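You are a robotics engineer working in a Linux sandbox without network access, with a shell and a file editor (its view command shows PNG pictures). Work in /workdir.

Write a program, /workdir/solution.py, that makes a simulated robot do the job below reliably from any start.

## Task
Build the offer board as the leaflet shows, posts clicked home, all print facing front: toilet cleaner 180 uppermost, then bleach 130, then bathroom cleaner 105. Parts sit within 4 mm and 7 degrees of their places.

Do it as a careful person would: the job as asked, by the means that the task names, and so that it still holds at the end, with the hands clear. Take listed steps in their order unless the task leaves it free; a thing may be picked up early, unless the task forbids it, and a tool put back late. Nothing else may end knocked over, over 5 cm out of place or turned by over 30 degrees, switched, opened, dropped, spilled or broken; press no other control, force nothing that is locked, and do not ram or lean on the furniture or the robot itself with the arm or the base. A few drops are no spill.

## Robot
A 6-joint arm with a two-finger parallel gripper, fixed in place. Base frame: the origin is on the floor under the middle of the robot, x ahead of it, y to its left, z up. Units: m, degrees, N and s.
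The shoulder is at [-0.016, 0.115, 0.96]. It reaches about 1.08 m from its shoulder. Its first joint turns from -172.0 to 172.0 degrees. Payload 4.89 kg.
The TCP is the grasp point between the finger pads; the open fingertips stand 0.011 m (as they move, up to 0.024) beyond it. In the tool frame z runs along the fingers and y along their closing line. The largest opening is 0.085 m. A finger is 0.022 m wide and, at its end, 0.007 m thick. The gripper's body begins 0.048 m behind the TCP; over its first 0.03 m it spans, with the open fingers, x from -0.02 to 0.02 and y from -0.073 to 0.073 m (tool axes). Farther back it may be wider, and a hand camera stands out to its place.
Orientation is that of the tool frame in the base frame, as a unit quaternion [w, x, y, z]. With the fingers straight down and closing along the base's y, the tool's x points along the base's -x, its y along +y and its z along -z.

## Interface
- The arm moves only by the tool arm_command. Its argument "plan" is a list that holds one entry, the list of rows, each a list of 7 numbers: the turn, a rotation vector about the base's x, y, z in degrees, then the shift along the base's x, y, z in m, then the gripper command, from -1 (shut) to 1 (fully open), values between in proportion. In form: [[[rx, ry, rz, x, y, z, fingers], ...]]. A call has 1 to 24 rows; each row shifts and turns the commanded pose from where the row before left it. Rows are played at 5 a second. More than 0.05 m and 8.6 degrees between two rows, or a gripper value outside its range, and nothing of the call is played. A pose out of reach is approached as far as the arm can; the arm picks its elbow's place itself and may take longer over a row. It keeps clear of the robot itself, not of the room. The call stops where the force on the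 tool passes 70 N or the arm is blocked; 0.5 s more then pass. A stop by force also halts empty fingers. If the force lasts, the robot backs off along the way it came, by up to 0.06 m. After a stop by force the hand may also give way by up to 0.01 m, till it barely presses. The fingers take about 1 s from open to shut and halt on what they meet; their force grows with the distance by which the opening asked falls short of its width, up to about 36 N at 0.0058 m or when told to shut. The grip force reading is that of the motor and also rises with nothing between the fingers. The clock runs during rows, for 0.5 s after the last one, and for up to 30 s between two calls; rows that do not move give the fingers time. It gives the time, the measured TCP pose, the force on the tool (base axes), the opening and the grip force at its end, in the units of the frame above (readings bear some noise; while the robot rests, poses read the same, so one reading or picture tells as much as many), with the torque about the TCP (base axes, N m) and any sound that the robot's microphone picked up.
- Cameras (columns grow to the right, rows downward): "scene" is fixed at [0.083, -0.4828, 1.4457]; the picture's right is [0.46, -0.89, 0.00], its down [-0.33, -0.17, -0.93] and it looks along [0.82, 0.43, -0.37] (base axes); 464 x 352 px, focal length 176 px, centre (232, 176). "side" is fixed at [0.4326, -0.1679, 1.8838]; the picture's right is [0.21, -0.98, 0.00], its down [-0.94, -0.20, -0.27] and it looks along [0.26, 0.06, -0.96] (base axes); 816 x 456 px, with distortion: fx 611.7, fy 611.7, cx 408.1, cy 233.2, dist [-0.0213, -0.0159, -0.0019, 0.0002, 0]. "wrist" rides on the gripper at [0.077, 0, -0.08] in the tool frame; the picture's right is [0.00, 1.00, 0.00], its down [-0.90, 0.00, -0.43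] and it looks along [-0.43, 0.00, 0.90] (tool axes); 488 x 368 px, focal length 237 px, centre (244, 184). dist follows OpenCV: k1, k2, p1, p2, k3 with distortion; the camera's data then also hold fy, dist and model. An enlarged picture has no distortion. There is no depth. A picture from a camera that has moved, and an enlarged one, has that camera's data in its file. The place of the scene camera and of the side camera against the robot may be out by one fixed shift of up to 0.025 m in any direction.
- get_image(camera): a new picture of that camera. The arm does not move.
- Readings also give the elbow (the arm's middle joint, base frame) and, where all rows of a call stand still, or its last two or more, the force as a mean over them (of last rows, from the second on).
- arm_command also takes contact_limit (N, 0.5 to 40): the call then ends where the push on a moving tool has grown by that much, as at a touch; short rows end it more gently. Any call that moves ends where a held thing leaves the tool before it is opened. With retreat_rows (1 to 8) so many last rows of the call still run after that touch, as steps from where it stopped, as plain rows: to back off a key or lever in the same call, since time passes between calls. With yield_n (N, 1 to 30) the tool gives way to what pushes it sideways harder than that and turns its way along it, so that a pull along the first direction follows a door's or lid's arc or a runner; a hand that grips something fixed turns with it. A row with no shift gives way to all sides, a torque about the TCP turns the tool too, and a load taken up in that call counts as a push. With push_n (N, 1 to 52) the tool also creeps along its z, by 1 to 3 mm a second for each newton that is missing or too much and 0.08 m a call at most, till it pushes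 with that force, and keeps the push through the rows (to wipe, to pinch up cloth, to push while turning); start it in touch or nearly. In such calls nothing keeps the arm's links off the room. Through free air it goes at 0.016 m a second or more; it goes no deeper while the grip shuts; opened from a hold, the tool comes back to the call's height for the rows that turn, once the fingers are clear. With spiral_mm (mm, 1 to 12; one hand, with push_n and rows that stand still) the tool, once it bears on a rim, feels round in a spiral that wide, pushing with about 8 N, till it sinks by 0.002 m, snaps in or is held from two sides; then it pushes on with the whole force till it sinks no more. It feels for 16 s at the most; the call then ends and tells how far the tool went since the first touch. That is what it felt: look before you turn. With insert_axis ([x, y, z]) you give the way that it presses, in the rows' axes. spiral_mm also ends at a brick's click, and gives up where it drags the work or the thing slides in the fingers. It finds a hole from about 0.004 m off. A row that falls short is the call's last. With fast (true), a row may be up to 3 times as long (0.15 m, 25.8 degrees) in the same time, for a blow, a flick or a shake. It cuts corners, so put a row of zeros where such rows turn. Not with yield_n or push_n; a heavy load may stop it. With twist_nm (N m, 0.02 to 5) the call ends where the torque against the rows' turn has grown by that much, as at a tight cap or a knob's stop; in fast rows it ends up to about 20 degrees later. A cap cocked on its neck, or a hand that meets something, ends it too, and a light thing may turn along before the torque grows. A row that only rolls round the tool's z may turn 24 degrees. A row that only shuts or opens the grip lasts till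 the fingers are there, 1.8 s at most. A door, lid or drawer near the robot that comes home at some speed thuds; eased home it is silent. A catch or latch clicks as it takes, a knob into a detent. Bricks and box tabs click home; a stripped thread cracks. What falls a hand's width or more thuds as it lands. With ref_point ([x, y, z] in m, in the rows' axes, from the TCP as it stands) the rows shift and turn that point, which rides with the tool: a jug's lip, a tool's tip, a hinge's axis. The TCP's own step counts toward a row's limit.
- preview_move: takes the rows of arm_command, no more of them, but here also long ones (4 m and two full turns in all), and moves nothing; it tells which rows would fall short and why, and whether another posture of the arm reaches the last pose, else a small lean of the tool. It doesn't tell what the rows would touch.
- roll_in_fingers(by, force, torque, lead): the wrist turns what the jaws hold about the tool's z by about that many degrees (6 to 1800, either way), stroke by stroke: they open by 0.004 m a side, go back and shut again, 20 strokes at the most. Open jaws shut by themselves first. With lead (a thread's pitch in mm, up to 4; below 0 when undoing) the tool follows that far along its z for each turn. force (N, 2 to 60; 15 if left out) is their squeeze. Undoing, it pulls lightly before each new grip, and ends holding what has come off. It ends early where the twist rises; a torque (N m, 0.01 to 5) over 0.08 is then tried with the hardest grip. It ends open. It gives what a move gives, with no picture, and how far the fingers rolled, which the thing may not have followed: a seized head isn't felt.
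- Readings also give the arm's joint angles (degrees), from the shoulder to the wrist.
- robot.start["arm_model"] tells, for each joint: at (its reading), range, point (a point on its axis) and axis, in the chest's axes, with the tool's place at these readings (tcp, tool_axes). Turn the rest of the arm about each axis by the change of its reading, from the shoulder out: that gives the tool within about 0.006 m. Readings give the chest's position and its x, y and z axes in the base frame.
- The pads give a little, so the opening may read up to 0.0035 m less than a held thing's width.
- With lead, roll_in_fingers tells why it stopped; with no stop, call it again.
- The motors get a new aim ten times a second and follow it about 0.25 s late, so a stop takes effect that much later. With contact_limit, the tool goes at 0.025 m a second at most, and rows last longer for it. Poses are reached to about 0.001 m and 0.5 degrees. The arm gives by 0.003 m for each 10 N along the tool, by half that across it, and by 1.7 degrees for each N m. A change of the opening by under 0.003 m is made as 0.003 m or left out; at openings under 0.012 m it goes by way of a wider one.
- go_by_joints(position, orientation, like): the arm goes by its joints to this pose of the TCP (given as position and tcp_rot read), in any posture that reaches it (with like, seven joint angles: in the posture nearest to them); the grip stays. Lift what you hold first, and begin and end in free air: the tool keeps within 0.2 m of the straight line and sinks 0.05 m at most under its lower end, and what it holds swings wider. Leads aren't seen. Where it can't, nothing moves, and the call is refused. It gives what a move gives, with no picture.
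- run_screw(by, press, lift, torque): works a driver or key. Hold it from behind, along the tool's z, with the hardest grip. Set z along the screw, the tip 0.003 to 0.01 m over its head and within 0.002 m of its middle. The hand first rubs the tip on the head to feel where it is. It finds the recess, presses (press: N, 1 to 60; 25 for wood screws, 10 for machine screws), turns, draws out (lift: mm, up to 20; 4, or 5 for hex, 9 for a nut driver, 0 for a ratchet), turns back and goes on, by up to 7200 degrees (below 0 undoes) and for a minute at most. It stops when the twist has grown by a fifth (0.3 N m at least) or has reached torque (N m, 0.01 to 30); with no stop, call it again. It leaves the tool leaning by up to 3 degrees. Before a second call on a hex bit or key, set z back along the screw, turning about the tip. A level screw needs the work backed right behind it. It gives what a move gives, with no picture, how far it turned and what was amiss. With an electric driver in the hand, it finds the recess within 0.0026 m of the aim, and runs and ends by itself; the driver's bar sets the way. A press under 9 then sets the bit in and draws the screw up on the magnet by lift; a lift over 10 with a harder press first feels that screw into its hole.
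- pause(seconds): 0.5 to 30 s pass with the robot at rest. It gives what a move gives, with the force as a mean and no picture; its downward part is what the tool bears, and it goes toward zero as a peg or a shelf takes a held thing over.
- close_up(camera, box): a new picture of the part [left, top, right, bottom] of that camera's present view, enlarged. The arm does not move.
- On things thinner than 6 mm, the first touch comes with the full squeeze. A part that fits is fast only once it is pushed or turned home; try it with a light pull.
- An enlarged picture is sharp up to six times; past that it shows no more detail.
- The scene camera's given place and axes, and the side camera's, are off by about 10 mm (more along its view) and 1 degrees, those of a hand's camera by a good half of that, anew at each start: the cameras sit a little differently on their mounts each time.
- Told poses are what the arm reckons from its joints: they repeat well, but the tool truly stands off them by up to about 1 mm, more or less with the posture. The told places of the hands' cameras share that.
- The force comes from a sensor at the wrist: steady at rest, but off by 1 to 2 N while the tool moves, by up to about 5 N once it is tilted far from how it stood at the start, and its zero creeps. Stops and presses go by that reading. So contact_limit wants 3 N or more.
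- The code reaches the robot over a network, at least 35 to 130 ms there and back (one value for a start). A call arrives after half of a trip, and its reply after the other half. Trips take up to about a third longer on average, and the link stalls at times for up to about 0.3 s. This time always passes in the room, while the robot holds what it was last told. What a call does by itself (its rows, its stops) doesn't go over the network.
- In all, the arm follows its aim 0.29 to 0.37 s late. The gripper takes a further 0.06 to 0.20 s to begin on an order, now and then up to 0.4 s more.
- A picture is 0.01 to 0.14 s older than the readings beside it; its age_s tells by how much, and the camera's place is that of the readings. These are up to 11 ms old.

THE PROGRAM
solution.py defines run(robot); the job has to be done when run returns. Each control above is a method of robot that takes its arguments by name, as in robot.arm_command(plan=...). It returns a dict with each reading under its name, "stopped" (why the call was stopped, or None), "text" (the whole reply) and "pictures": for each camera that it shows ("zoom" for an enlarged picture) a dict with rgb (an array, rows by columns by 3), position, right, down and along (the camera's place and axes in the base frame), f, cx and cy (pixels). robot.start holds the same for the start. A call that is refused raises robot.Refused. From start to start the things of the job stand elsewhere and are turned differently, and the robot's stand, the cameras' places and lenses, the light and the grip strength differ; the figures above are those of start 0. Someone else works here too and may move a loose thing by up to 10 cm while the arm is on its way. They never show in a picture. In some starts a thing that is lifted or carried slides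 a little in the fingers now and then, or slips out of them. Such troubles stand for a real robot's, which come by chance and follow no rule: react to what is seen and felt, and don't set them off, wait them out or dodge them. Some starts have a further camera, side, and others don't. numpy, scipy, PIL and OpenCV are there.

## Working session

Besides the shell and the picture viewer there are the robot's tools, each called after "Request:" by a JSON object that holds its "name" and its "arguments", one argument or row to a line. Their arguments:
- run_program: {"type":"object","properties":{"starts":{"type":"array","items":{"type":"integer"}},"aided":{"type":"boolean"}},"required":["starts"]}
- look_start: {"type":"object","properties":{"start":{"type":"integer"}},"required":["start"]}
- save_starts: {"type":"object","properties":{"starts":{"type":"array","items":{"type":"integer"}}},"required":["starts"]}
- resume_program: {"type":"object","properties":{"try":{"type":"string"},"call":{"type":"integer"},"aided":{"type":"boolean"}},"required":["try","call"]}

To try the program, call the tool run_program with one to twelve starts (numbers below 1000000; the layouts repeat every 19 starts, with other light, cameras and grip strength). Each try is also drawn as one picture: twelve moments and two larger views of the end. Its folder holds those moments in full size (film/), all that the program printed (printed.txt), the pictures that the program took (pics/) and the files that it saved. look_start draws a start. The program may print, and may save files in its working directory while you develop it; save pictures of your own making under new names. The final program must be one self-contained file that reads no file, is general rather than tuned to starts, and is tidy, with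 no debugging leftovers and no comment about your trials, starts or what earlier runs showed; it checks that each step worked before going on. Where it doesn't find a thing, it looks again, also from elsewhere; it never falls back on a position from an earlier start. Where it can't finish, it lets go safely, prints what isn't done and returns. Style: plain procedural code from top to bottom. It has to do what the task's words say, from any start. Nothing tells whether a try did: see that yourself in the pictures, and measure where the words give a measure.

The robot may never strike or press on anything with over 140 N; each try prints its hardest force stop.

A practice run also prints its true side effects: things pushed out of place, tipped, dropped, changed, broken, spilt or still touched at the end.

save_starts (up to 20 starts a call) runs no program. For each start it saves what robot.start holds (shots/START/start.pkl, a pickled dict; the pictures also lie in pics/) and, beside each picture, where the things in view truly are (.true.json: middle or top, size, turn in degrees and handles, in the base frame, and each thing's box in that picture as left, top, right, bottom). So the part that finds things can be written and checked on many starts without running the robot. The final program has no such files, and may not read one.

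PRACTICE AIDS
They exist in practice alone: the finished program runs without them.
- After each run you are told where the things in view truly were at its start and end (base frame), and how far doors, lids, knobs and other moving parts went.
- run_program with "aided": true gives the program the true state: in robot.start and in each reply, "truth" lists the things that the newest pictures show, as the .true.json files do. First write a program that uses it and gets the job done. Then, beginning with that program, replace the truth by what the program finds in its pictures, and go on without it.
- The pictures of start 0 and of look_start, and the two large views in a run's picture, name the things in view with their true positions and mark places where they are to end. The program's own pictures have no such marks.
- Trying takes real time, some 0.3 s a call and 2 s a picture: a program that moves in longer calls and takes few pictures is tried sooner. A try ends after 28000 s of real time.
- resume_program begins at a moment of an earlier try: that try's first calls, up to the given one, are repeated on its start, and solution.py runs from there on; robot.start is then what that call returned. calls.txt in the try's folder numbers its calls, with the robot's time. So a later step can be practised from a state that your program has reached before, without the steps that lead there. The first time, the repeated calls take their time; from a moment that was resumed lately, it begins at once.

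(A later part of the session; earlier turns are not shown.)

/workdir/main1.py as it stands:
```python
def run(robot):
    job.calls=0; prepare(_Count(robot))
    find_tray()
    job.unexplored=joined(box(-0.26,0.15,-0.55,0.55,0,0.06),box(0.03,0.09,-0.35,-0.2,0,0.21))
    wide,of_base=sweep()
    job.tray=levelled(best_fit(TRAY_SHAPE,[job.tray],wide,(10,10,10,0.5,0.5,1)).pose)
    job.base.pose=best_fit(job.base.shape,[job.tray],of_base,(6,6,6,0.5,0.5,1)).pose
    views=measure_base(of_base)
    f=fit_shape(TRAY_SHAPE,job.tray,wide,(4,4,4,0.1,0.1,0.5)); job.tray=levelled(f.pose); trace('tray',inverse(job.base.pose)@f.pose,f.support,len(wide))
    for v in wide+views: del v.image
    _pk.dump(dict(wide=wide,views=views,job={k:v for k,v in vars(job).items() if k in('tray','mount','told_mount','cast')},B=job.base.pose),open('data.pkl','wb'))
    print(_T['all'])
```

Request:
{"name": "run_program", "arguments": {
  "starts": [41,42,45,47]
}}

```text
start 41: the program ran to its end; ended at 56 s after 32 calls; force stops 0; side effects: none; picture: runs/021_start41/film.png
truly, at the start (base frame, m): orange offer panel middle [0.528, 0.329, 0.774], turned 77.0 degrees; figure one tile middle [0.495, -0.245, 0.771], turned -90.0 degrees; figure zero tile middle [0.543, -0.303, 0.771], turned -90.0 degrees; figure five tile middle [0.447, -0.361, 0.771], turned -90.0 degrees; blue offer panel middle [0.611, 0.312, 0.774], turned -84.0 degrees; figure one tile middle [0.447, -0.187, 0.771], turned -90.0 degrees; figure three tile middle [0.495, -0.361, 0.771], turned -90.0 degrees; figure zero tile middle [0.543, -0.245, 0.771], turned -90.0 degrees; teal offer panel middle [0.444, 0.283, 0.774], turned -90.0 degrees; figure one tile middle [0.543, -0.361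, 0.771], turned -90.0 degrees; figure eight tile middle [0.447, -0.303, 0.771], turned -90.0 degrees; figure zero tile middle [0.495, -0.187, 0.771], turned -90.0 degrees; yellow header panel middle [0.692, 0.283, 0.777], turned -90.0 degrees; post cap middle [0.403, 0.042, 0.754], turned 141.0 degrees; post cap middle [0.691, -0.113, 0.757], turned 53.0 degrees; red star middle [0.462, -0.002, 0.788], turned -90.0 degrees
truly, at the end (base frame, m): orange offer panel middle [0.528, 0.329, 0.774], turned 77.0 degrees; figure one tile middle [0.495, -0.245, 0.771], turned -90.0 degrees; figure zero tile middle [0.543, -0.303, 0.771], turned -90.0 degrees; figure five tile middle [0.447, -0.361, 0.771], turned -90.0 degrees; blue offer panel middle [0.611, 0.312, 0.774], turned -84.0 degrees; figure one tile middle [0.447, -0.187, 0.771], turned -90.0 degrees; figure three tile middle [0.495, -0.361, 0.771], turned -90.0 degrees; figure zero tile middle [0.543, -0.245, 0.771], turned -90.0 degrees; teal offer panel middle [0.444, 0.283, 0.774], turned -90.0 degrees; figure one tile middle [0.543, -0.361, 0.771], turned -90.0 degrees; figure eight tile middle [0.447, -0.303, 0.771], turned -90.0 degrees; figure zero tile middle [0.495, -0.187, 0.771], turned -90.0 degrees; yellow header panel middle [0.692, 0.283, 0.777], turned -90.0 degrees; post cap middle [0.403, 0.042, 0.754], turned 141.0 degrees; post cap middle [0.691, -0.113, 0.757], turned 53.0 degrees; red star middle [0.462, -0.002, 0.788], turned -90.0 degrees
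[2] tray [617.8   3.2 766. ][0.5 0.2 0.2] 0.659
[32] base [612.1  -2.1 771.1][-0.   0.1  0. ] [ 1.4  3.6 -3.8][ 0.5 -0.6 -0.2] 0.551 0.233 11
[32] tray [ 0.3 -0.  -0.5][-0.  -0.1 -0. ] 0.664 7
42

start 42: the program ran to its end; ended at 54 s after 32 calls; force stops 0; side effects: none; picture: runs/021_start42/film.png
truly, at the start (base frame, m): orange offer panel middle [0.722, 0.283, 0.774], turned -90.0 degrees; figure one tile middle [0.695, -0.245, 0.771], turned -90.0 degrees; figure zero tile middle [0.743, -0.303, 0.771], turned -90.0 degrees; figure five tile middle [0.647, -0.361, 0.771], turned -90.0 degrees; blue offer panel middle [0.797, 0.363, 0.774], turned 96.0 degrees; figure one tile middle [0.647, -0.187, 0.771], turned -90.0 degrees; figure three tile middle [0.695, -0.361, 0.771], turned -90.0 degrees; figure zero tile middle [0.743, -0.245, 0.771], turned -90.0 degrees; teal offer panel middle [0.644, 0.283, 0.774], turned -90.0 degrees; figure one tile middle [0.743, -0.361, 0.771], turned -90.0 degrees; figure eight tile middle [0.647, -0.303, 0.771], turned -90.0 degrees; figure zero tile middle [0.695, -0.187, 0.771], turned -90.0 degrees; yellow header panel middle [0.892, 0.283, 0.777], turned -90.0 degrees; post cap middle [0.944, 0.139, 0.753], turned 83.0 degrees; post cap middle [0.925, -0.069, 0.757], turned -124.0 degrees; red star middle [0.662, -0.002, 0.788], turned -90.0 degrees
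truly, at the end (base frame, m): orange offer panel middle [0.722, 0.283, 0.774], turned -90.0 degrees; figure one tile middle [0.695, -0.245, 0.771], turned -90.0 degrees; figure zero tile middle [0.743, -0.303, 0.771], turned -90.0 degrees; figure five tile middle [0.647, -0.361, 0.771], turned -90.0 degrees; blue offer panel middle [0.797, 0.363, 0.774], turned 96.0 degrees; figure one tile middle [0.647, -0.187, 0.771], turned -90.0 degrees; figure three tile middle [0.695, -0.361, 0.771], turned -90.0 degrees; figure zero tile middle [0.743, -0.245, 0.771], turned -90.0 degrees; teal offer panel middle [0.644, 0.283, 0.774], turned -90.0 degrees; figure one tile middle [0.743, -0.361, 0.771], turned -90.0 degrees; figure eight tile middle [0.647, -0.303, 0.771], turned -90.0 degrees; figure zero tile middle [0.695, -0.187, 0.771], turned -90.0 degrees; yellow header panel middle [0.892, 0.283, 0.777], turned -90.0 degrees; post cap middle [0.944, 0.139, 0.753], turned 83.0 degrees; post cap middle [0.925, -0.069, 0.757], turned -124.0 degrees; red star middle [0.662, -0.002, 0.788], turned -90.0 degrees
[2] tray [812.6   5.7 766.7][ 0.6 -0.3 -0.5] 0.596
[32] base [812.4  -1.7 771. ][ 0.  -0.1  0.1] [-1.3  5.4 -1.2][ 0.2 -0.5 -0.9] 0.528 0.266 11
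[32] tray [ 0.3  0.  -0.3][-0.   0.2  0. ] 0.652 7
43

start 45: the program ran to its end; ended at 54 s after 32 calls; force stops 0; side effects: none; picture: runs/021_start45/film.png
truly, at the start (base frame, m): orange offer panel middle [0.522, 0.333, 0.774], turned -90.0 degrees; figure one tile middle [0.495, -0.195, 0.771], turned -90.0 degrees; figure zero tile middle [0.543, -0.253, 0.771], turned -90.0 degrees; figure five tile middle [0.447, -0.311, 0.771], turned -90.0 degrees; blue offer panel middle [0.625, 0.35, 0.774], turned -108.0 degrees; figure one tile middle [0.447, -0.137, 0.771], turned -90.0 degrees; figure three tile middle [0.495, -0.311, 0.771], turned -90.0 degrees; figure zero tile middle [0.543, -0.195, 0.771], turned -90.0 degrees; teal offer panel middle [0.434, 0.368, 0.774], turned 81.0 degrees; figure one tile middle [0.543, -0.311, 0.771], turned -90.0 degrees; figure eight tile middle [0.447, -0.253, 0.771], turned -90.0 degrees; figure zero tile middle [0.495, -0.137, 0.771], turned -90.0 degrees; yellow header panel middle [0.692, 0.333, 0.777], turned -90.0 degrees; post cap middle [0.423, 0.208, 0.757], turned 117.0 degrees; post cap middle [0.392, -0.075, 0.752], turned -88.0 degrees; red star middle [0.462, 0.048, 0.788], turned -90.0 degrees
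truly, at the end (base frame, m): orange offer panel middle [0.522, 0.333, 0.774], turned -90.0 degrees; figure one tile middle [0.495, -0.195, 0.771], turned -90.0 degrees; figure zero tile middle [0.543, -0.253, 0.771], turned -90.0 degrees; figure five tile middle [0.447, -0.311, 0.771], turned -90.0 degrees; blue offer panel middle [0.625, 0.35, 0.774], turned -108.0 degrees; figure one tile middle [0.447, -0.137, 0.771], turned -90.0 degrees; figure three tile middle [0.495, -0.311, 0.771], turned -90.0 degrees; figure zero tile middle [0.543, -0.195, 0.771], turned -90.0 degrees; teal offer panel middle [0.434, 0.368, 0.774], turned 81.0 degrees; figure one tile middle [0.543, -0.311, 0.771], turned -90.0 degrees; figure eight tile middle [0.447, -0.253, 0.771], turned -90.0 degrees; figure zero tile middle [0.495, -0.137, 0.771], turned -90.0 degrees; yellow header panel middle [0.692, 0.333, 0.777], turned -90.0 degrees; post cap middle [0.423, 0.208, 0.757], turned 117.0 degrees; post cap middle [0.392, -0.075, 0.752], turned -88.0 degrees; red star middle [0.462, 0.048, 0.788], turned -90.0 degrees
[2] tray [622.1  43.4 764.4][-0.   0.2  0.1] 0.59
[32] base [612.   48.3 770.5][-0.   0.   0.1] [ 4.3 -3.1 -8.9][0. 0. 0.] 0.493 0.286 11
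[32] tray [ 0.3  0.1 -0.4][-0.   0.1  0. ] 0.603 7
42

start 47: the program ran to its end; ended at 53 s after 32 calls; force stops 0; side effects: none; picture: runs/021_start47/film.png
truly, at the start (base frame, m): orange offer panel middle [0.667, 0.155, 0.774], turned 95.0 degrees; figure one tile middle [0.645, -0.395, 0.771], turned -90.0 degrees; figure zero tile middle [0.693, -0.453, 0.771], turned -90.0 degrees; figure five tile middle [0.597, -0.511, 0.771], turned -90.0 degrees; blue offer panel middle [0.761, 0.191, 0.774], turned 97.0 degrees; figure one tile middle [0.597, -0.337, 0.771], turned -90.0 degrees; figure three tile middle [0.645, -0.511, 0.771], turned -90.0 degrees; figure zero tile middle [0.693, -0.395, 0.771], turned -90.0 degrees; teal offer panel middle [0.551, 0.095, 0.772], turned -78.0 degrees; figure one tile middle [0.693, -0.511, 0.771], turned -90.0 degrees; figure eight tile middle [0.597, -0.453, 0.771], turned -90.0 degrees; figure zero tile middle [0.645, -0.337, 0.771], turned -90.0 degrees; yellow header panel middle [0.842, 0.133, 0.777], turned -90.0 degrees; post cap middle [0.867, -0.119, 0.757], turned -119.0 degrees; post cap middle [0.657, -0.251, 0.757], turned 178.0 degrees; red star middle [0.612, -0.152, 0.788], turned -90.0 degrees
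truly, at the end (base frame, m): orange offer panel middle [0.667, 0.155, 0.774], turned 95.0 degrees; figure one tile middle [0.645, -0.395, 0.771], turned -90.0 degrees; figure zero tile middle [0.693, -0.453, 0.771], turned -90.0 degrees; figure five tile middle [0.597, -0.511, 0.771], turned -90.0 degrees; blue offer panel middle [0.761, 0.191, 0.774], turned 97.0 degrees; figure one tile middle [0.597, -0.337, 0.771], turned -90.0 degrees; figure three tile middle [0.645, -0.511, 0.771], turned -90.0 degrees; figure zero tile middle [0.693, -0.395, 0.771], turned -90.0 degrees; teal offer panel middle [0.551, 0.095, 0.772], turned -78.0 degrees; figure one tile middle [0.693, -0.511, 0.771], turned -90.0 degrees; figure eight tile middle [0.597, -0.453, 0.771], turned -90.0 degrees; figure zero tile middle [0.645, -0.337, 0.771], turned -90.0 degrees; yellow header panel middle [0.842, 0.133, 0.777], turned -90.0 degrees; post cap middle [0.867, -0.119, 0.757], turned -119.0 degrees; post cap middle [0.657, -0.251, 0.757], turned 178.0 degrees; red star middle [0.612, -0.152, 0.788], turned -90.0 degrees
[2] tray [ 764.3 -157.4  775.6][-0.5  0.1 -0.2] 0.614
[32] base [ 762.3 -151.8  770.8][-0.   0.1  0. ] [-0.7 -1.8  1.9][0.2 0.5 0.2] 0.539 0.231 11
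[32] tray [ 0.3 -0.  -0.3][0. 0. 0.] 0.636 7
42
```

```bash
cd /workdir && ls && wc -l src/*.py dev.py main1.py off.py && cat src/10_head.py src/20_shapes.py src/25_world.py
```

```text
__pycache__
cal0.npy
dev.py
lib0.py
log.sh
main0.py
main1.py
meas.py
mont.py
off.py
orth.py
pics
runs
shots
solution.py
src
start0
view
  115 src/10_head.py
  107 src/20_shapes.py
  100 src/25_world.py
  152 src/30_arm.py
   74 src/35_route.py
  154 src/40_fit.py
   20 src/45_calibrate.py
  223 src/50_find.py
   79 src/55_survey.py
  109 src/60_grip.py
  158 src/70_handle.py
   14 src/80_main.py
   43 dev.py
   12 main1.py
   32 off.py
 1392 total
"""Builds the offer board of the leaflet: posts, three priced panels, header, caps and star.

Every part is found and measured with the wrist camera, by fitting its known shape to the
pictures. Poses are 4 x 4 matrices. A part's own axes are those it has in the finished board
(x to the back, y to the left, z up), with the origin in the middle of its lower edge.
"""
from itertools import groupby
from types import SimpleNamespace

import cv2
import numpy as np
from scipy.ndimage import gaussian_filter1d, map_coordinates
from scipy.optimize import least_squares
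from scipy.spatial.transform import Rotation

job = SimpleNamespace()


class Setback(Exception):
    """A step did not work; the text says why."""


# ---------------------------------------------------------------- poses and boxes

def shift(x=0.0, y=0.0, z=0.0):
    pose = np.eye(4)
    pose[:3, 3] = x, y, z
    return pose


def turn(x=0.0, y=0.0, z=0.0):
    """The pose of a rotation vector in degrees."""
    pose = np.eye(4)
    pose[:3, :3] = Rotation.from_rotvec([x, y, z], degrees=True).as_matrix()
    return pose


def inverse(pose):
    return np.linalg.inv(pose)


def apply(pose, points):
    return np.asarray(points) @ pose[:3, :3].T + pose[:3, 3]


def turn_between(a, b):
    """The rotation vector (degrees, base axes) that takes pose a to pose b."""
    return Rotation.from_matrix(b[:3, :3] @ a[:3, :3].T).as_rotvec(degrees=True)


def distance(a, b):
    return float(np.linalg.norm(a[:3, 3] - b[:3, 3]))


def angle(a, b):
    return float(np.linalg.norm(turn_between(a, b)))


def nudged(pose, step):
    """The pose moved in its own axes by three shifts (m) and three turns (rad)."""
    return pose @ shift(*step[:3]) @ turn(*np.degrees(step[3:]))


def box(x0, x1, y0, y1, z0, z1):
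    """A set of one box. Each box is a 3 x 5 array: its axes, its middle, its half sizes."""
    low, high = np.array([x0, y0, z0]), np.array([x1, y1, z1])
    return np.c_[np.eye(3), (low + high) / 2, np.abs(high - low) / 2][None]


def joined(*sets):
    return np.concatenate([np.zeros((0, 3, 5)), *sets])


def placed(pose, boxes):
    boxes = boxes.copy()
    boxes[:, :, :4] = pose[:3, :3] @ boxes[:, :, :4]
    boxes[:, :, 3] += pose[:3, 3]
    return boxes


def corners(boxes):
    signs = np.array([[x, y, z] for x in (-1, 1) for y in (-1, 1) for z in (-1, 1)])
    return np.einsum("nij,nkj->nki", boxes[:, :, :3], signs * boxes[:, None, :, 4]) + boxes[:, None, :, 3]


def gap(first, second, limit=0.03):
    """The least distance between two sets of boxes, up to the limit; below 0 they overlap."""
    reach = [np.einsum("nij,nj->ni", np.abs(s[:, :, :3]), s[:, :, 4]) for s in (first, second)]
    apart = np.abs(first[:, None, :, 3] - second[None, :, :, 3]) - reach[0][:, None] - reach[1][None]
    i, j = np.nonzero(apart.max(2) < limit)
    if not len(i):
        return limit
    a, b = first[i], second[j]
    axes_a, axes_b = a[:, :, :3].transpose(0, 2, 1), b[:, :, :3].transpose(0, 2, 1)
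    crossed = np.cross(axes_a[:, :, None], axes_b[:, None]).reshape(-1, 9, 3)
    crossed /= np.maximum(np.linalg.norm(crossed, axis=2, keepdims=True), 1e-6)
    axes = np.concatenate([axes_a, axes_b, crossed], 1)
    free = np.abs(axes @ (a[:, :, 3:4] - b[:, :, 3:4]))
    for s in (a, b):
        free -= np.abs(axes @ s[:, :, :3]) @ s[:, :, 4:]
    free[np.linalg.norm(axes, axis=2) < 0.5] = -1.0
    return min(limit, float(free.max(1).min()))


def hidden(eye, points, boxes):
    """Which of the points some box hides from the eye."""
    start = np.einsum("nij,ni->nj", boxes[:, :, :3], eye - boxes[:, :, 3])[:, None]
    way = (points - eye) @ boxes[:, :, :3]
    way[np.abs(way) < 1e-9] = 1e-9
    half = np.maximum(boxes[:, None, :, 4] - 0.0002, 0)
    a, b = (-half - start) / way, (half - start) / way
    enter, leave = np.minimum(a, b).max(2), np.maximum(a, b).min(2)
    return ((enter < leave) & (enter < 1) & (leave > 0)).any(0)


# ---------------------------------------------------------------- the kit

def outline(points):
    points = np.array(points, float)
    return np.stack([points, np.roll(points, -1, 0)], 1)


def level_outline(half_x, half_y, z, x=0.0, y=0.0):
    return outline([(x + i * half_x, y + j * half_y, z) for i, j in ((-1, -1), (1, -1), (1, 1), (-1, 1))])


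def box_edges(boxes):
    pairs = [(i, i | bit) for i in range(8) for bit in (1, 2, 4) if not i & bit]
    return corners(boxes)[:, pairs].reshape(-1, 2, 3)


def shape(boxes, *edges):
    """Solid boxes, which hide and collide, and the edges that show in pictures."""
    points = corners(boxes).reshape(-1, 3)
    return SimpleNamespace(boxes=boxes, edges=np.concatenate(edges), middle=(points.min(0) + points.max(0)) / 2,
                           size=np.linalg.norm(np.ptp(points, axis=0)))


OFFERS = [("bathroom cleaner", "orange", "105"), ("bleach", "blue", "130"), ("toilet cleaner", "teal", "180")]
POST_Y = (0.111, -0.111)
POST_LENGTH = 0.2155
SOCKET_DEPTH = 0.015
PANEL_HEIGHT = 0.05
SLOT_X, SLOT_Y = -0.0206, (-0.002, -0.036, -0.070)
LEDGE_TOP, SLOT_FLOOR = 0.010, 0.003
HEADER_TOP, STAR_DEPTH = 0.053, 0.012
CAP_DEPTH = 0.01


def base_shape():
    """The base, with its origin on top, midway between the sockets."""
    slab = box(-0.05, 0.04, -0.14, 0.14, -0.022, 0)
    return shape(slab, box_edges(slab), *[level_outline(0.0093, 0.0133, 0, y=y) for y in POST_Y])


def post_shape():
    bar = box(-0.008, 0.008, -0.012, 0.012, 0, POST_LENGTH)
    grooves = box_edges(box(-0.0023, 0.0023, -0.012, 0.012, 0.02, POST_LENGTH - 0.005))
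    return shape(bar, [e for e in box_edges(bar) if e[:, 2].min() < 0.1],
                 [e for e in grooves if e[0, 2] != e[1, 2]], level_outline(0.0028, 0.0011, POST_LENGTH),
                 *[level_outline(0.00165, 0.012, POST_LENGTH, x=x) for x in (-0.00635, 0.00635)])


def panel_shape():
    boxes = joined(box(-0.002, 0.002, -0.1075, 0.1075, 0, PANEL_HEIGHT),
                   box(-0.028, -0.002, -0.092, 0.092, 0, LEDGE_TOP))
    return shape(boxes, box_edges(boxes), *[level_outline(0.0035, 0.0147, LEDGE_TOP, SLOT_X, y) for y in SLOT_Y])


def header_shape():
    boxes = joined(box(-0.002, 0.002, -0.1075, 0.1075, 0, 0.04), box(-0.007, 0.007, -0.016, 0.016, 0.039, HEADER_TOP))
    return shape(boxes, box_edges(boxes), level_outline(0.0035, 0.0095, HEADER_TOP))


def tile_shape():
    plate = box(-0.002, 0.002, -0.013, 0.013, 0, 0.04)
    return shape(plate, box_edges(plate))


def cap_shape():
    block = box(-0.012, 0.012, -0.016, 0.016, 0, 0.016)
    return shape(block, box_edges(block), level_outline(0.0095, 0.0135, 0))


def star_shape():
    square = box(-0.002, 0.002, -0.0208, 0.0208, -0.0208, 0.0208)
    boxes = joined(*[placed(shift(z=0.044) @ turn(x=a), square) for a in (15, 45, 75)],
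                   box(-0.002, 0.002, -0.008, 0.008, 0, 0.03))
    rim = [((0.024 if k % 2 else 0.03) * np.sin(k * np.pi / 12),
            0.044 + (0.024 if k % 2 else 0.03) * np.cos(k * np.pi / 12)) for k in range(-10, 11)]
    rim += [(0.008, 0.0205), (0.008, 0.0), (-0.008, 0.0), (-0.008, 0.0205)]
    return shape(boxes, *[outline([(x, y, z) for y, z in rim]) for x in (-0.002, 0.002)],
                 [[(-0.002, y, z), (0.002, y, z)] for y, z in rim])


SHAPES = {"base": base_shape(), "post": post_shape(), "panel": panel_shape(), "header": header_shape(),
          "tile": tile_shape(), "cap": cap_shape(), "star": star_shape()}
# The turns that lay each kind on a side, and those that leave its outline the same.
SIX_SIDES = [turn(), turn(y=90), turn(y=-90), turn(x=90), turn(x=-90), turn(x=180)]
RESTS = {"base": [turn()], "post": [turn(), turn(y=90), turn(x=90)], "panel": [turn(), turn(y=90), turn(y=-123)],
         "header": [turn(), turn(y=97), turn(y=-97)], "tile": [turn(), turn(y=90), turn(x=90)],
         "cap": [turn(), turn(y=90), turn(x=90)], "star": [turn(), turn(y=90)]}
LOOKALIKES = {"post": [turn(x=180)], "cap": [turn(x=180)], "header": [turn(z=180)], "star": [turn(z=180)],
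              "tile": [turn(x=180), turn(y=180), turn(z=180)], "panel": [], "base": []}
# The printed field on the front of a part: half its width, its lower and its upper end.
PRINT_FIELDS = {"tile": (0.0115, 0.01, 0.038), "header": (0.08, 0.012, 0.032), "star": (0.019, 0.036, 0.052)}
DIGITS = dict(zip("01234578", np.array([[[dot == "#" for dot in cell] for cell in row.split()] for row in """
    ...####... ...####... ...####... ...####... .....###.. .#######.. .########. ...####...
    ..######.. ...####... ..######.. ..######.. ....####.. .#######.. .########. ..######..
    .###..###. ....###... .###..###. ..##..###. ....####.. .###...... ......##.. .###..###.
    .##....##. ....###... ..#...###. ......###. ...#####.. .###...... ......##.. .###..###.
    .##....##. ....###... ......###. .....###.. ..###.##.. .#######.. .....###.. ..######..
    .##....##. ....###... .....###.. ....####.. ..##..##.. .########. .....##... ..######..
    .##....##. ....###... .....###.. ....####.. .###..##.. .###..###. ....###... .###..###.
    .##....##. ....###... ....###... ......###. ####.####. ......###. ....##.... .###..###.
    .###..###. ....###... ..####.... ..#...###. #########. ..#...###. ...###.... .###..###.
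    .########. ....###... .######... .###..###. .########. .########. ...###.... .########.
    ..######.. ....###... .########. ..######.. ......##.. ..######.. ...##..... ..######..
    ...####... ....###... .########. ...####... ......##.. ...####... ...##..... ...####...
    """.strip().splitlines()], np.float32).transpose(1, 0, 2)))


# ---------------------------------------------------------------- what stands where

# The table, the tray and its holders, in axes that lie on top of the base as it comes on the tray.
TRAY_TOP = -0.022
TABLE = box(-0.237, 0.5, -0.62, 0.62, -0.1, -0.031)
TRAY = joined(box(-0.2, 0.12, -0.41, 0.41, -0.031, TRAY_TOP), box(-0.185, -0.049, -0.385, -0.16, TRAY_TOP, -0.013),
              box(-0.162, -0.138, -0.025, 0.025, TRAY_TOP, -0.013), box(0.066, 0.094, 0.17, 0.4, TRAY_TOP, -0.012),
              box(0.035, 0.085, -0.3475, -0.1975, TRAY_TOP, -0.005))
# Room that the arm keeps out of: the cloths and the leaflet behind the tray, and beyond the table's ends.
KEEP_OUT = joined(box(0.17, 0.5, -0.6, 0.6, -0.031, 0.05),
                  placed(shift(0.165, 0, -0.031) @ turn(y=24), box(0, 0.2, -0.56, -0.07, 0, 0.31)),
                  box(-0.237, 0.5, -0.9, -0.66, -0.1, 1), box(-0.237, 0.5, 0.72, 0.9, -0.1, 0.3))
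HOLDERS = {"base": [shift()], "post": [shift(0.06, y, -0.02) for y in (-0.225, -0.32)],
           "tile": [shift(x, y, -0.02) for x in (-0.165, -0.117, -0.069) for y in (-0.185, -0.243, -0.301, -0.359)],
           "header": [shift(0.08, 0.285, -0.02)], "star": [shift(-0.15, 0, -0.02)], "panel": [], "cap": []}


def new_part(name, kind, colour, parent=None, seat=None, entry=0.0, digit=None):
    """A part ends at its seat in the parent's axes, which lies by entry under where it first touches."""
    part = SimpleNamespace(name=name, kind=kind, colour=colour, shape=SHAPES[kind], parent=parent, seat=seat,
                           entry=entry, digit=digit, pose=None, last_seen=None, sure=False, home=False)
    job.parts.append(part)
    return part


def list_parts():
    """The base, and then the parts in the order of the leaflet."""
    job.parts = []
    base = job.base = new_part("base", "base", "dark")
    posts = [new_part(f"{side} post", "post", "grey", base, shift(0, y, -SOCKET_DEPTH), SOCKET_DEPTH)
             for side, y in zip(("left", "right"), POST_Y)]
    post_top = POST_LENGTH - SOCKET_DEPTH
    for row, (name, colour, price) in enumerate(OFFERS):
        level = row * PANEL_HEIGHT
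        panel = new_part(f"{name} panel", "panel", colour, base, shift(z=level), post_top - level)
        for digit, y in zip(price, SLOT_Y):
            new_part(f"figure {digit} for the {name}", "tile", "white", panel, shift(SLOT_X, y, SLOT_FLOOR),
                     LEDGE_TOP - SLOT_FLOOR, digit)
    level = len(OFFERS) * PANEL_HEIGHT
    header = new_part("header", "header", "yellow", base, shift(z=level), post_top - level)
    for post in posts:
        new_part(f"cap of the {post.name}", "cap", "dark", post, shift(z=POST_LENGTH - CAP_DEPTH), CAP_DEPTH)
    new_part("star", "star", "red", header, shift(z=HEADER_TOP - STAR_DEPTH), STAR_DEPTH)


def move_part(part, pose):
    """Corrects the pose of a part, and that of all that is built onto it."""
    for child in job.parts:
        if child.parent is part and child.home:
            move_part(child, pose @ inverse(part.pose) @ child.pose)
    part.pose = pose


def lose(part, pose):
    part.pose, part.last_seen, part.sure, part.home = None, middle_of(part, pose), False, False


def goal_of(part):
    parent = part.parent
    return (parent.pose if parent.home else goal_of(parent)) @ part.seat


def middle_of(part, pose):
    return apply(pose, part.shape.middle)


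def points_of(part, pose):
    return corners(placed(pose, part.shape.boxes)).reshape(-1, 3)


def known_parts(*but):
    """All parts that have been found, but for these and the one in the hand."""
    return [part for part in job.parts if part.pose is not None and not any(part is p for p in (job.held, *but))]


def part_boxes(*but):
    return joined(*[placed(part.pose, part.shape.boxes) for part in known_parts(*but)])


def floors():
    """The level things on which a part can lie."""
    base = [] if job.base.pose is None else [placed(job.base.pose, job.base.shape.boxes)]
    return joined(placed(job.tray, TABLE), placed(job.tray, TRAY), *base)


def solids(*but):
    return joined(placed(job.tray, joined(TABLE, TRAY)), part_boxes(*but))


def obstacles(*but):
    return joined(solids(*but), placed(job.tray, joined(KEEP_OUT, job.unexplored)))


def level_at(points):
    """The height of the floor under each point."""
    level = np.full(points.shape[:-1], floors()[0, 2, 3] + TABLE[0, 2, 4])
    for floor in floors():
        over = np.all(np.abs((points - floor[:, 3]) @ floor[:, :2]) < floor[:2, 4], -1)
        level = np.where(over, np.maximum(level, floor[2, 3] + floor[2, 4]), level)
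    return level
```

```bash
cd /workdir && cat src/30_arm.py src/35_route.py
```

```text
# ---------------------------------------------------------------- the arm and the hand

SHOULDER = np.array([0.06, 0.0, 0.96])
UPPER_ARM, FOREARM, WRIST_SIDE, WRIST_LINK, WRIST_TO_TCP = 0.425, 0.392, 0.134, 0.1, 0.242
JOINT_LOW = np.radians([-100, -45, 10, -20, 25, -170])
JOINT_HIGH = np.radians([100, 100, 155, 225, 155, 170])
FULL_OPENING = 0.085
UP = np.array([0.0, 0.0, 1.0])
DOWNWARD = turn(y=180)


def joints_for(tool):
    """The joint angles (rad, elbow up) that give this tool pose, or None if it is out of reach."""
    wrist = tool[:3, 3] - WRIST_TO_TCP * tool[:3, 2] - SHOULDER
    radius = np.hypot(wrist[0], wrist[1])
    if radius < 0.2:
        return None
    pan = np.arctan2(wrist[1], wrist[0]) - np.arcsin(WRIST_SIDE / radius)
    ahead, left = np.array([np.cos(pan), np.sin(pan), 0]), np.array([-np.sin(pan), np.cos(pan), 0])
    forward, sideways, upward = tool[:3, 2] @ ahead, tool[:3, 2] @ left, tool[2, 2]
    slope = np.arctan2(-forward, -upward)
    link = np.cos(slope) * ahead - np.sin(slope) * UP
    out, high = (wrist - WRIST_LINK * link) @ ahead, (wrist - WRIST_LINK * link)[2]
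    bend = (out ** 2 + high ** 2 - UPPER_ARM ** 2 - FOREARM ** 2) / (2 * UPPER_ARM * FOREARM)
    if abs(bend) > 1:
        return None
    elbow = np.arccos(bend)
    lift = np.arctan2(out, high) - np.arctan2(FOREARM * np.sin(elbow), UPPER_ARM + FOREARM * bend)
    roll = np.arctan2(tool[:3, 1] @ link, -tool[:3, 0] @ link)
    joints = np.array([pan, lift, elbow, lift + elbow - slope, np.arccos(sideways), roll])
    return joints if np.all(joints > JOINT_LOW) and np.all(joints < JOINT_HIGH) else None


def arm_frames(joints):
    """Frames at the elbow, at the forearm's end and at the wrist's middle, and the tool's pose."""
    pan, lift, elbow, wrist, swing, roll = np.degrees(joints)
    at_elbow = shift(*SHOULDER) @ turn(z=pan) @ turn(y=lift) @ shift(z=UPPER_ARM) @ turn(y=elbow)
    at_end = at_elbow @ shift(z=FOREARM) @ turn(y=-wrist)
    at_wrist = at_end @ shift(WRIST_LINK, WRIST_SIDE) @ turn(x=90 - swing)
    return at_elbow, at_end, at_wrist, at_wrist @ shift(z=-WRIST_TO_TCP) @ DOWNWARD @ turn(z=roll)


def fingertip(opening):
    """How far the fingertips stand beyond the TCP."""
    return np.sqrt(0.057 ** 2 - (opening / 2 - 0.0057) ** 2) - 0.033


def hand_boxes(opening):
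    """Fingers, linkage, body and camera of the hand in the tool frame; the two pads come first."""
    half, tip = opening / 2, fingertip(opening)
    links = [(0.011, 0.007, 0.038, 0.0), (0.008, 0.0132, 0.04, 0.007), (0.017, 0.017, 0.056, 0.036),
             (0.012, 0.032, 0.056, 0.040)]
    fingers = [box(-x, x, side * half, side * (half + y), tip - back, tip - front)
               for x, y, back, front in links for side in (-1, 1)]
    wide = 0.052 + half * 0.52
    return joined(*fingers, box(-0.02, 0.02, -wide, wide, -0.06, tip - 0.056),
                  box(-0.02, 0.02, -0.069, 0.069, -0.108, -0.052),
                  box(-0.04, 0.04, -0.021, 0.021, -0.2, -0.088), box(-0.021, 0.021, -0.04, 0.04, -0.2, -0.088),
                  box(-0.032, 0.032, -0.032, 0.032, -0.2, -0.088), box(-0.048, 0, -0.01, 0.01, -0.19, -0.17),
                  box(-0.064, -0.03, -0.02, 0.02, -0.135, -0.078),
                  box(0.062, 0.103, -0.019, 0.019, -0.128, -0.081), box(0.03, 0.07, -0.01, 0.01, -0.142, -0.11))


FOREARM_BOX = box(-0.04, 0.04, -0.033, 0.047, 0.0, FOREARM)
WRIST_BOXES = box(-0.042, 0.042, -0.055, 0.18, -0.042, 0.042), box(-0.11, 0.042, -0.042, 0.042, -0.06, 0.06)


def robot_boxes(tool, hand):
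    """The boxes of the hand and of the outer arm at a tool pose, or None if it is out of reach."""
    joints = joints_for(tool)
    if joints is None:
        return None
    at_elbow, at_end, at_wrist, _ = arm_frames(joints)
    return joined(placed(tool, hand), placed(at_elbow, FOREARM_BOX), placed(at_end, WRIST_BOXES[0]),
                  placed(at_wrist, WRIST_BOXES[1]))


def clearance(tools, hand, obstacles):
    """The least gap between the robot and the obstacles over these tool poses; -1 if out of reach."""
    sets = [robot_boxes(tool, hand) for tool in tools]
    return -1.0 if any(s is None for s in sets) else gap(joined(*sets), obstacles)


# ---------------------------------------------------------------- moving

def note(reply):
    """Keeps the readings of a reply."""
    w, x, y, z = reply["tcp_rot"]
    job.tool = shift(*reply["position"])
    job.tool[:3, :3] = Rotation.from_quat([x, y, z, w]).as_matrix()
    job.force = np.array(reply.get("mean force", reply["force"]))
    job.opening = reply["grip_width"]
    job.reply = reply
    job.clicked |= any(word in reply["text"].partition("heard:")[2] for word in ("snap", "click"))
    if job.held and job.opening < 0.4 * job.move.grip.width:
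        part, job.held, job.aim = job.held, None, job.tool
        part.pose, part.last_seen = None, (job.tool @ job.in_hand)[:3, 3]
        raise Setback("it slipped out of the fingers")


def play(tools, rest=0, **options):
    """Moves the commanded pose through these tool poses, a row each. False if it was stopped."""
    fingers = float(np.clip(2 * job.asked_opening / FULL_OPENING - 1, -1, 1))
    tools = [job.aim, *tools]
    tools += [tools[-1]] * rest
    for first in range(0, len(tools) - 1, 24):
        batch = tools[first:first + 25]
        rows = [[*turn_between(a, b).tolist(), *(b[:3, 3] - a[:3, 3]).tolist(), fingers]
                for a, b in zip(batch, batch[1:])]
        reply = job.robot.arm_command(plan=[rows], **options)
        note(reply)
        if reply["stopped"] or "out of reach" in reply["text"]:
            job.aim = job.tool
            if "on the row's line" in reply["text"]:
                way = [pose for a, b in zip(batch, batch[1:]) for pose in line(a, b, 0.0002)]
                job.aim = min(way, key=lambda pose: distance(pose, job.tool))
            return False
        job.aim = batch[-1]
    return True


def line(a, b, step=0.02):
    """Tool poses on the straight way from a (left out) to b."""
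    count = int(np.ceil(max(distance(a, b) / step, angle(a, b) / min(7.0, step * 500), 1) - 1e-6))
    rotation, poses = turn_between(a, b), []
    for share in np.arange(1, count + 1) / count:
        pose = turn(*rotation * share) @ a
        pose[:3, 3] = a[:3, 3] + share * (b[:3, 3] - a[:3, 3])
        poses.append(pose)
    return poses


def swing(a, b):
    """Tool poses from a (left out) to b with the joints turning evenly, starting and ending gently."""
    start, end = joints_for(a), joints_for(b)
    if start is None or end is None:
        return None
    count = int(max(distance(a, b) / 0.03, angle(a, b) / 5.5)) + 2
    while True:
        shares = np.linspace(0, 1, count + 1)[1:]
        shares -= 0.6 * np.sin(2 * np.pi * shares) / (2 * np.pi)
        poses = [arm_frames(start + share * (end - start))[3] for share in shares]
        if all(distance(p, q) < 0.048 and angle(p, q) < 8.4 for p, q in zip([a] + poses, poses)):
            return poses
        count += 1 + count // 8


def set_fingers(opening):
    job.asked_opening = opening
    play([], rest=3)


def lifted(tool, height, back):
    """The tool pose raised and drawn back toward the robot, further back if reach demands it."""
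    inward = np.r_[SHOULDER[:2] - tool[:2, 3], 0]
    for extra in np.arange(0, 0.2, 0.02):
        pose = shift(*(inward / np.linalg.norm(inward) * (back + extra) + height * UP)) @ tool
        if joints_for(pose) is not None:
            return pose
    return tool


def room_along(start, tools, hand, obstacles):
    """The least gap to the obstacles on the way through these tool poses."""
    way = [pose for a, b in zip([start] + tools, tools) for pose in line(a, b, 0.015)]
    return clearance(way, hand, obstacles)


def route(start, goal, hand, obstacles):
    """Tool poses that lead clear of the obstacles: up, across and down. None if there is no way."""
    tight = [np.clip(clearance([end], hand, obstacles) - 0.001, 0.002, 0.012) for end in (start, goal)]
    for wanted, back in ((0.029, 0.0), (0.029, 0.1), (0.012, 0.0), (0.012, 0.1)):
        for level in np.arange(0.0, 0.4, 0.02):
            top = min(start[2, 3], goal[2, 3]) + level
            first, last = [lifted(end, max(top - end[2, 3], 0), back) for end in (start, goal)]
            if clearance([first, last], hand, obstacles) < wanted:
                continue
            across = swing(first, last)
            if across is None or clearance(across, hand, obstacles) < wanted:
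                continue
            rise, fall = line(start, first, 0.025), line(last, goal, 0.025)
            if (room_along(first, across, hand, obstacles) >= 0.01
                    and clearance(line(start, first, 0.005), hand, obstacles) >= tight[0]
                    and clearance(line(last, goal, 0.005), hand, obstacles) >= tight[1]):
                return rise + [first] + across + fall
    return None


def carried_boxes():
    """The hand and what it holds, the latter also as low as it may slide."""
    hand = joined(hand_boxes(job.opening), hand_boxes(job.asked_opening)[:9])
    if job.held is None:
        return hand
    sunk = shift(*job.tool[2, :3] * -0.012) @ job.in_hand
    return joined(hand, placed(job.in_hand, job.held.shape.boxes), placed(sunk, job.held.shape.boxes))


def travel(goal):
    """Takes the hand through free air to the goal, feeling its way where it passes near things."""
    hand, things = carried_boxes(), obstacles()
    path = route(job.aim, goal, hand, things)
    if path is None:
        raise Setback("there is no free way for the arm")
    near = [clearance([pose], hand, things) < 0.016 for pose in [job.aim] + path]
    steps = [(near[k] or near[k + 1], pose) for k, pose in enumerate(path)]
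    for guarded, group in groupby(steps, key=lambda step: step[0]):
        if not play([pose for _, pose in group], rest=1, **({"contact_limit": 10} if guarded else {})):
            raise Setback("the arm was stopped on its way")
    if distance(job.aim, job.tool) > 0.0025 or angle(job.aim, job.tool) > 1:
        job.aim = job.tool
        feel_to(goal, 10)


def feel_to(goal, limit, rest=1):
    """A straight move that must meet nothing."""
    if not play(line(job.aim, goal, 0.005), rest=rest, contact_limit=limit):
        raise Setback("the hand met something")


def viewpoint(target, yaw, slope, span, offset=12):
    """The tool pose whose camera sees the target from this far, along this heading and slope."""
    eye = apply(shift(*target) @ turn(z=yaw) @ turn(y=-slope), span * UP)
    axes = turn(z=yaw) @ turn(y=offset - slope) @ DOWNWARD
    return shift(*(eye - apply(axes, job.mount[:3, 3]))) @ axes
```

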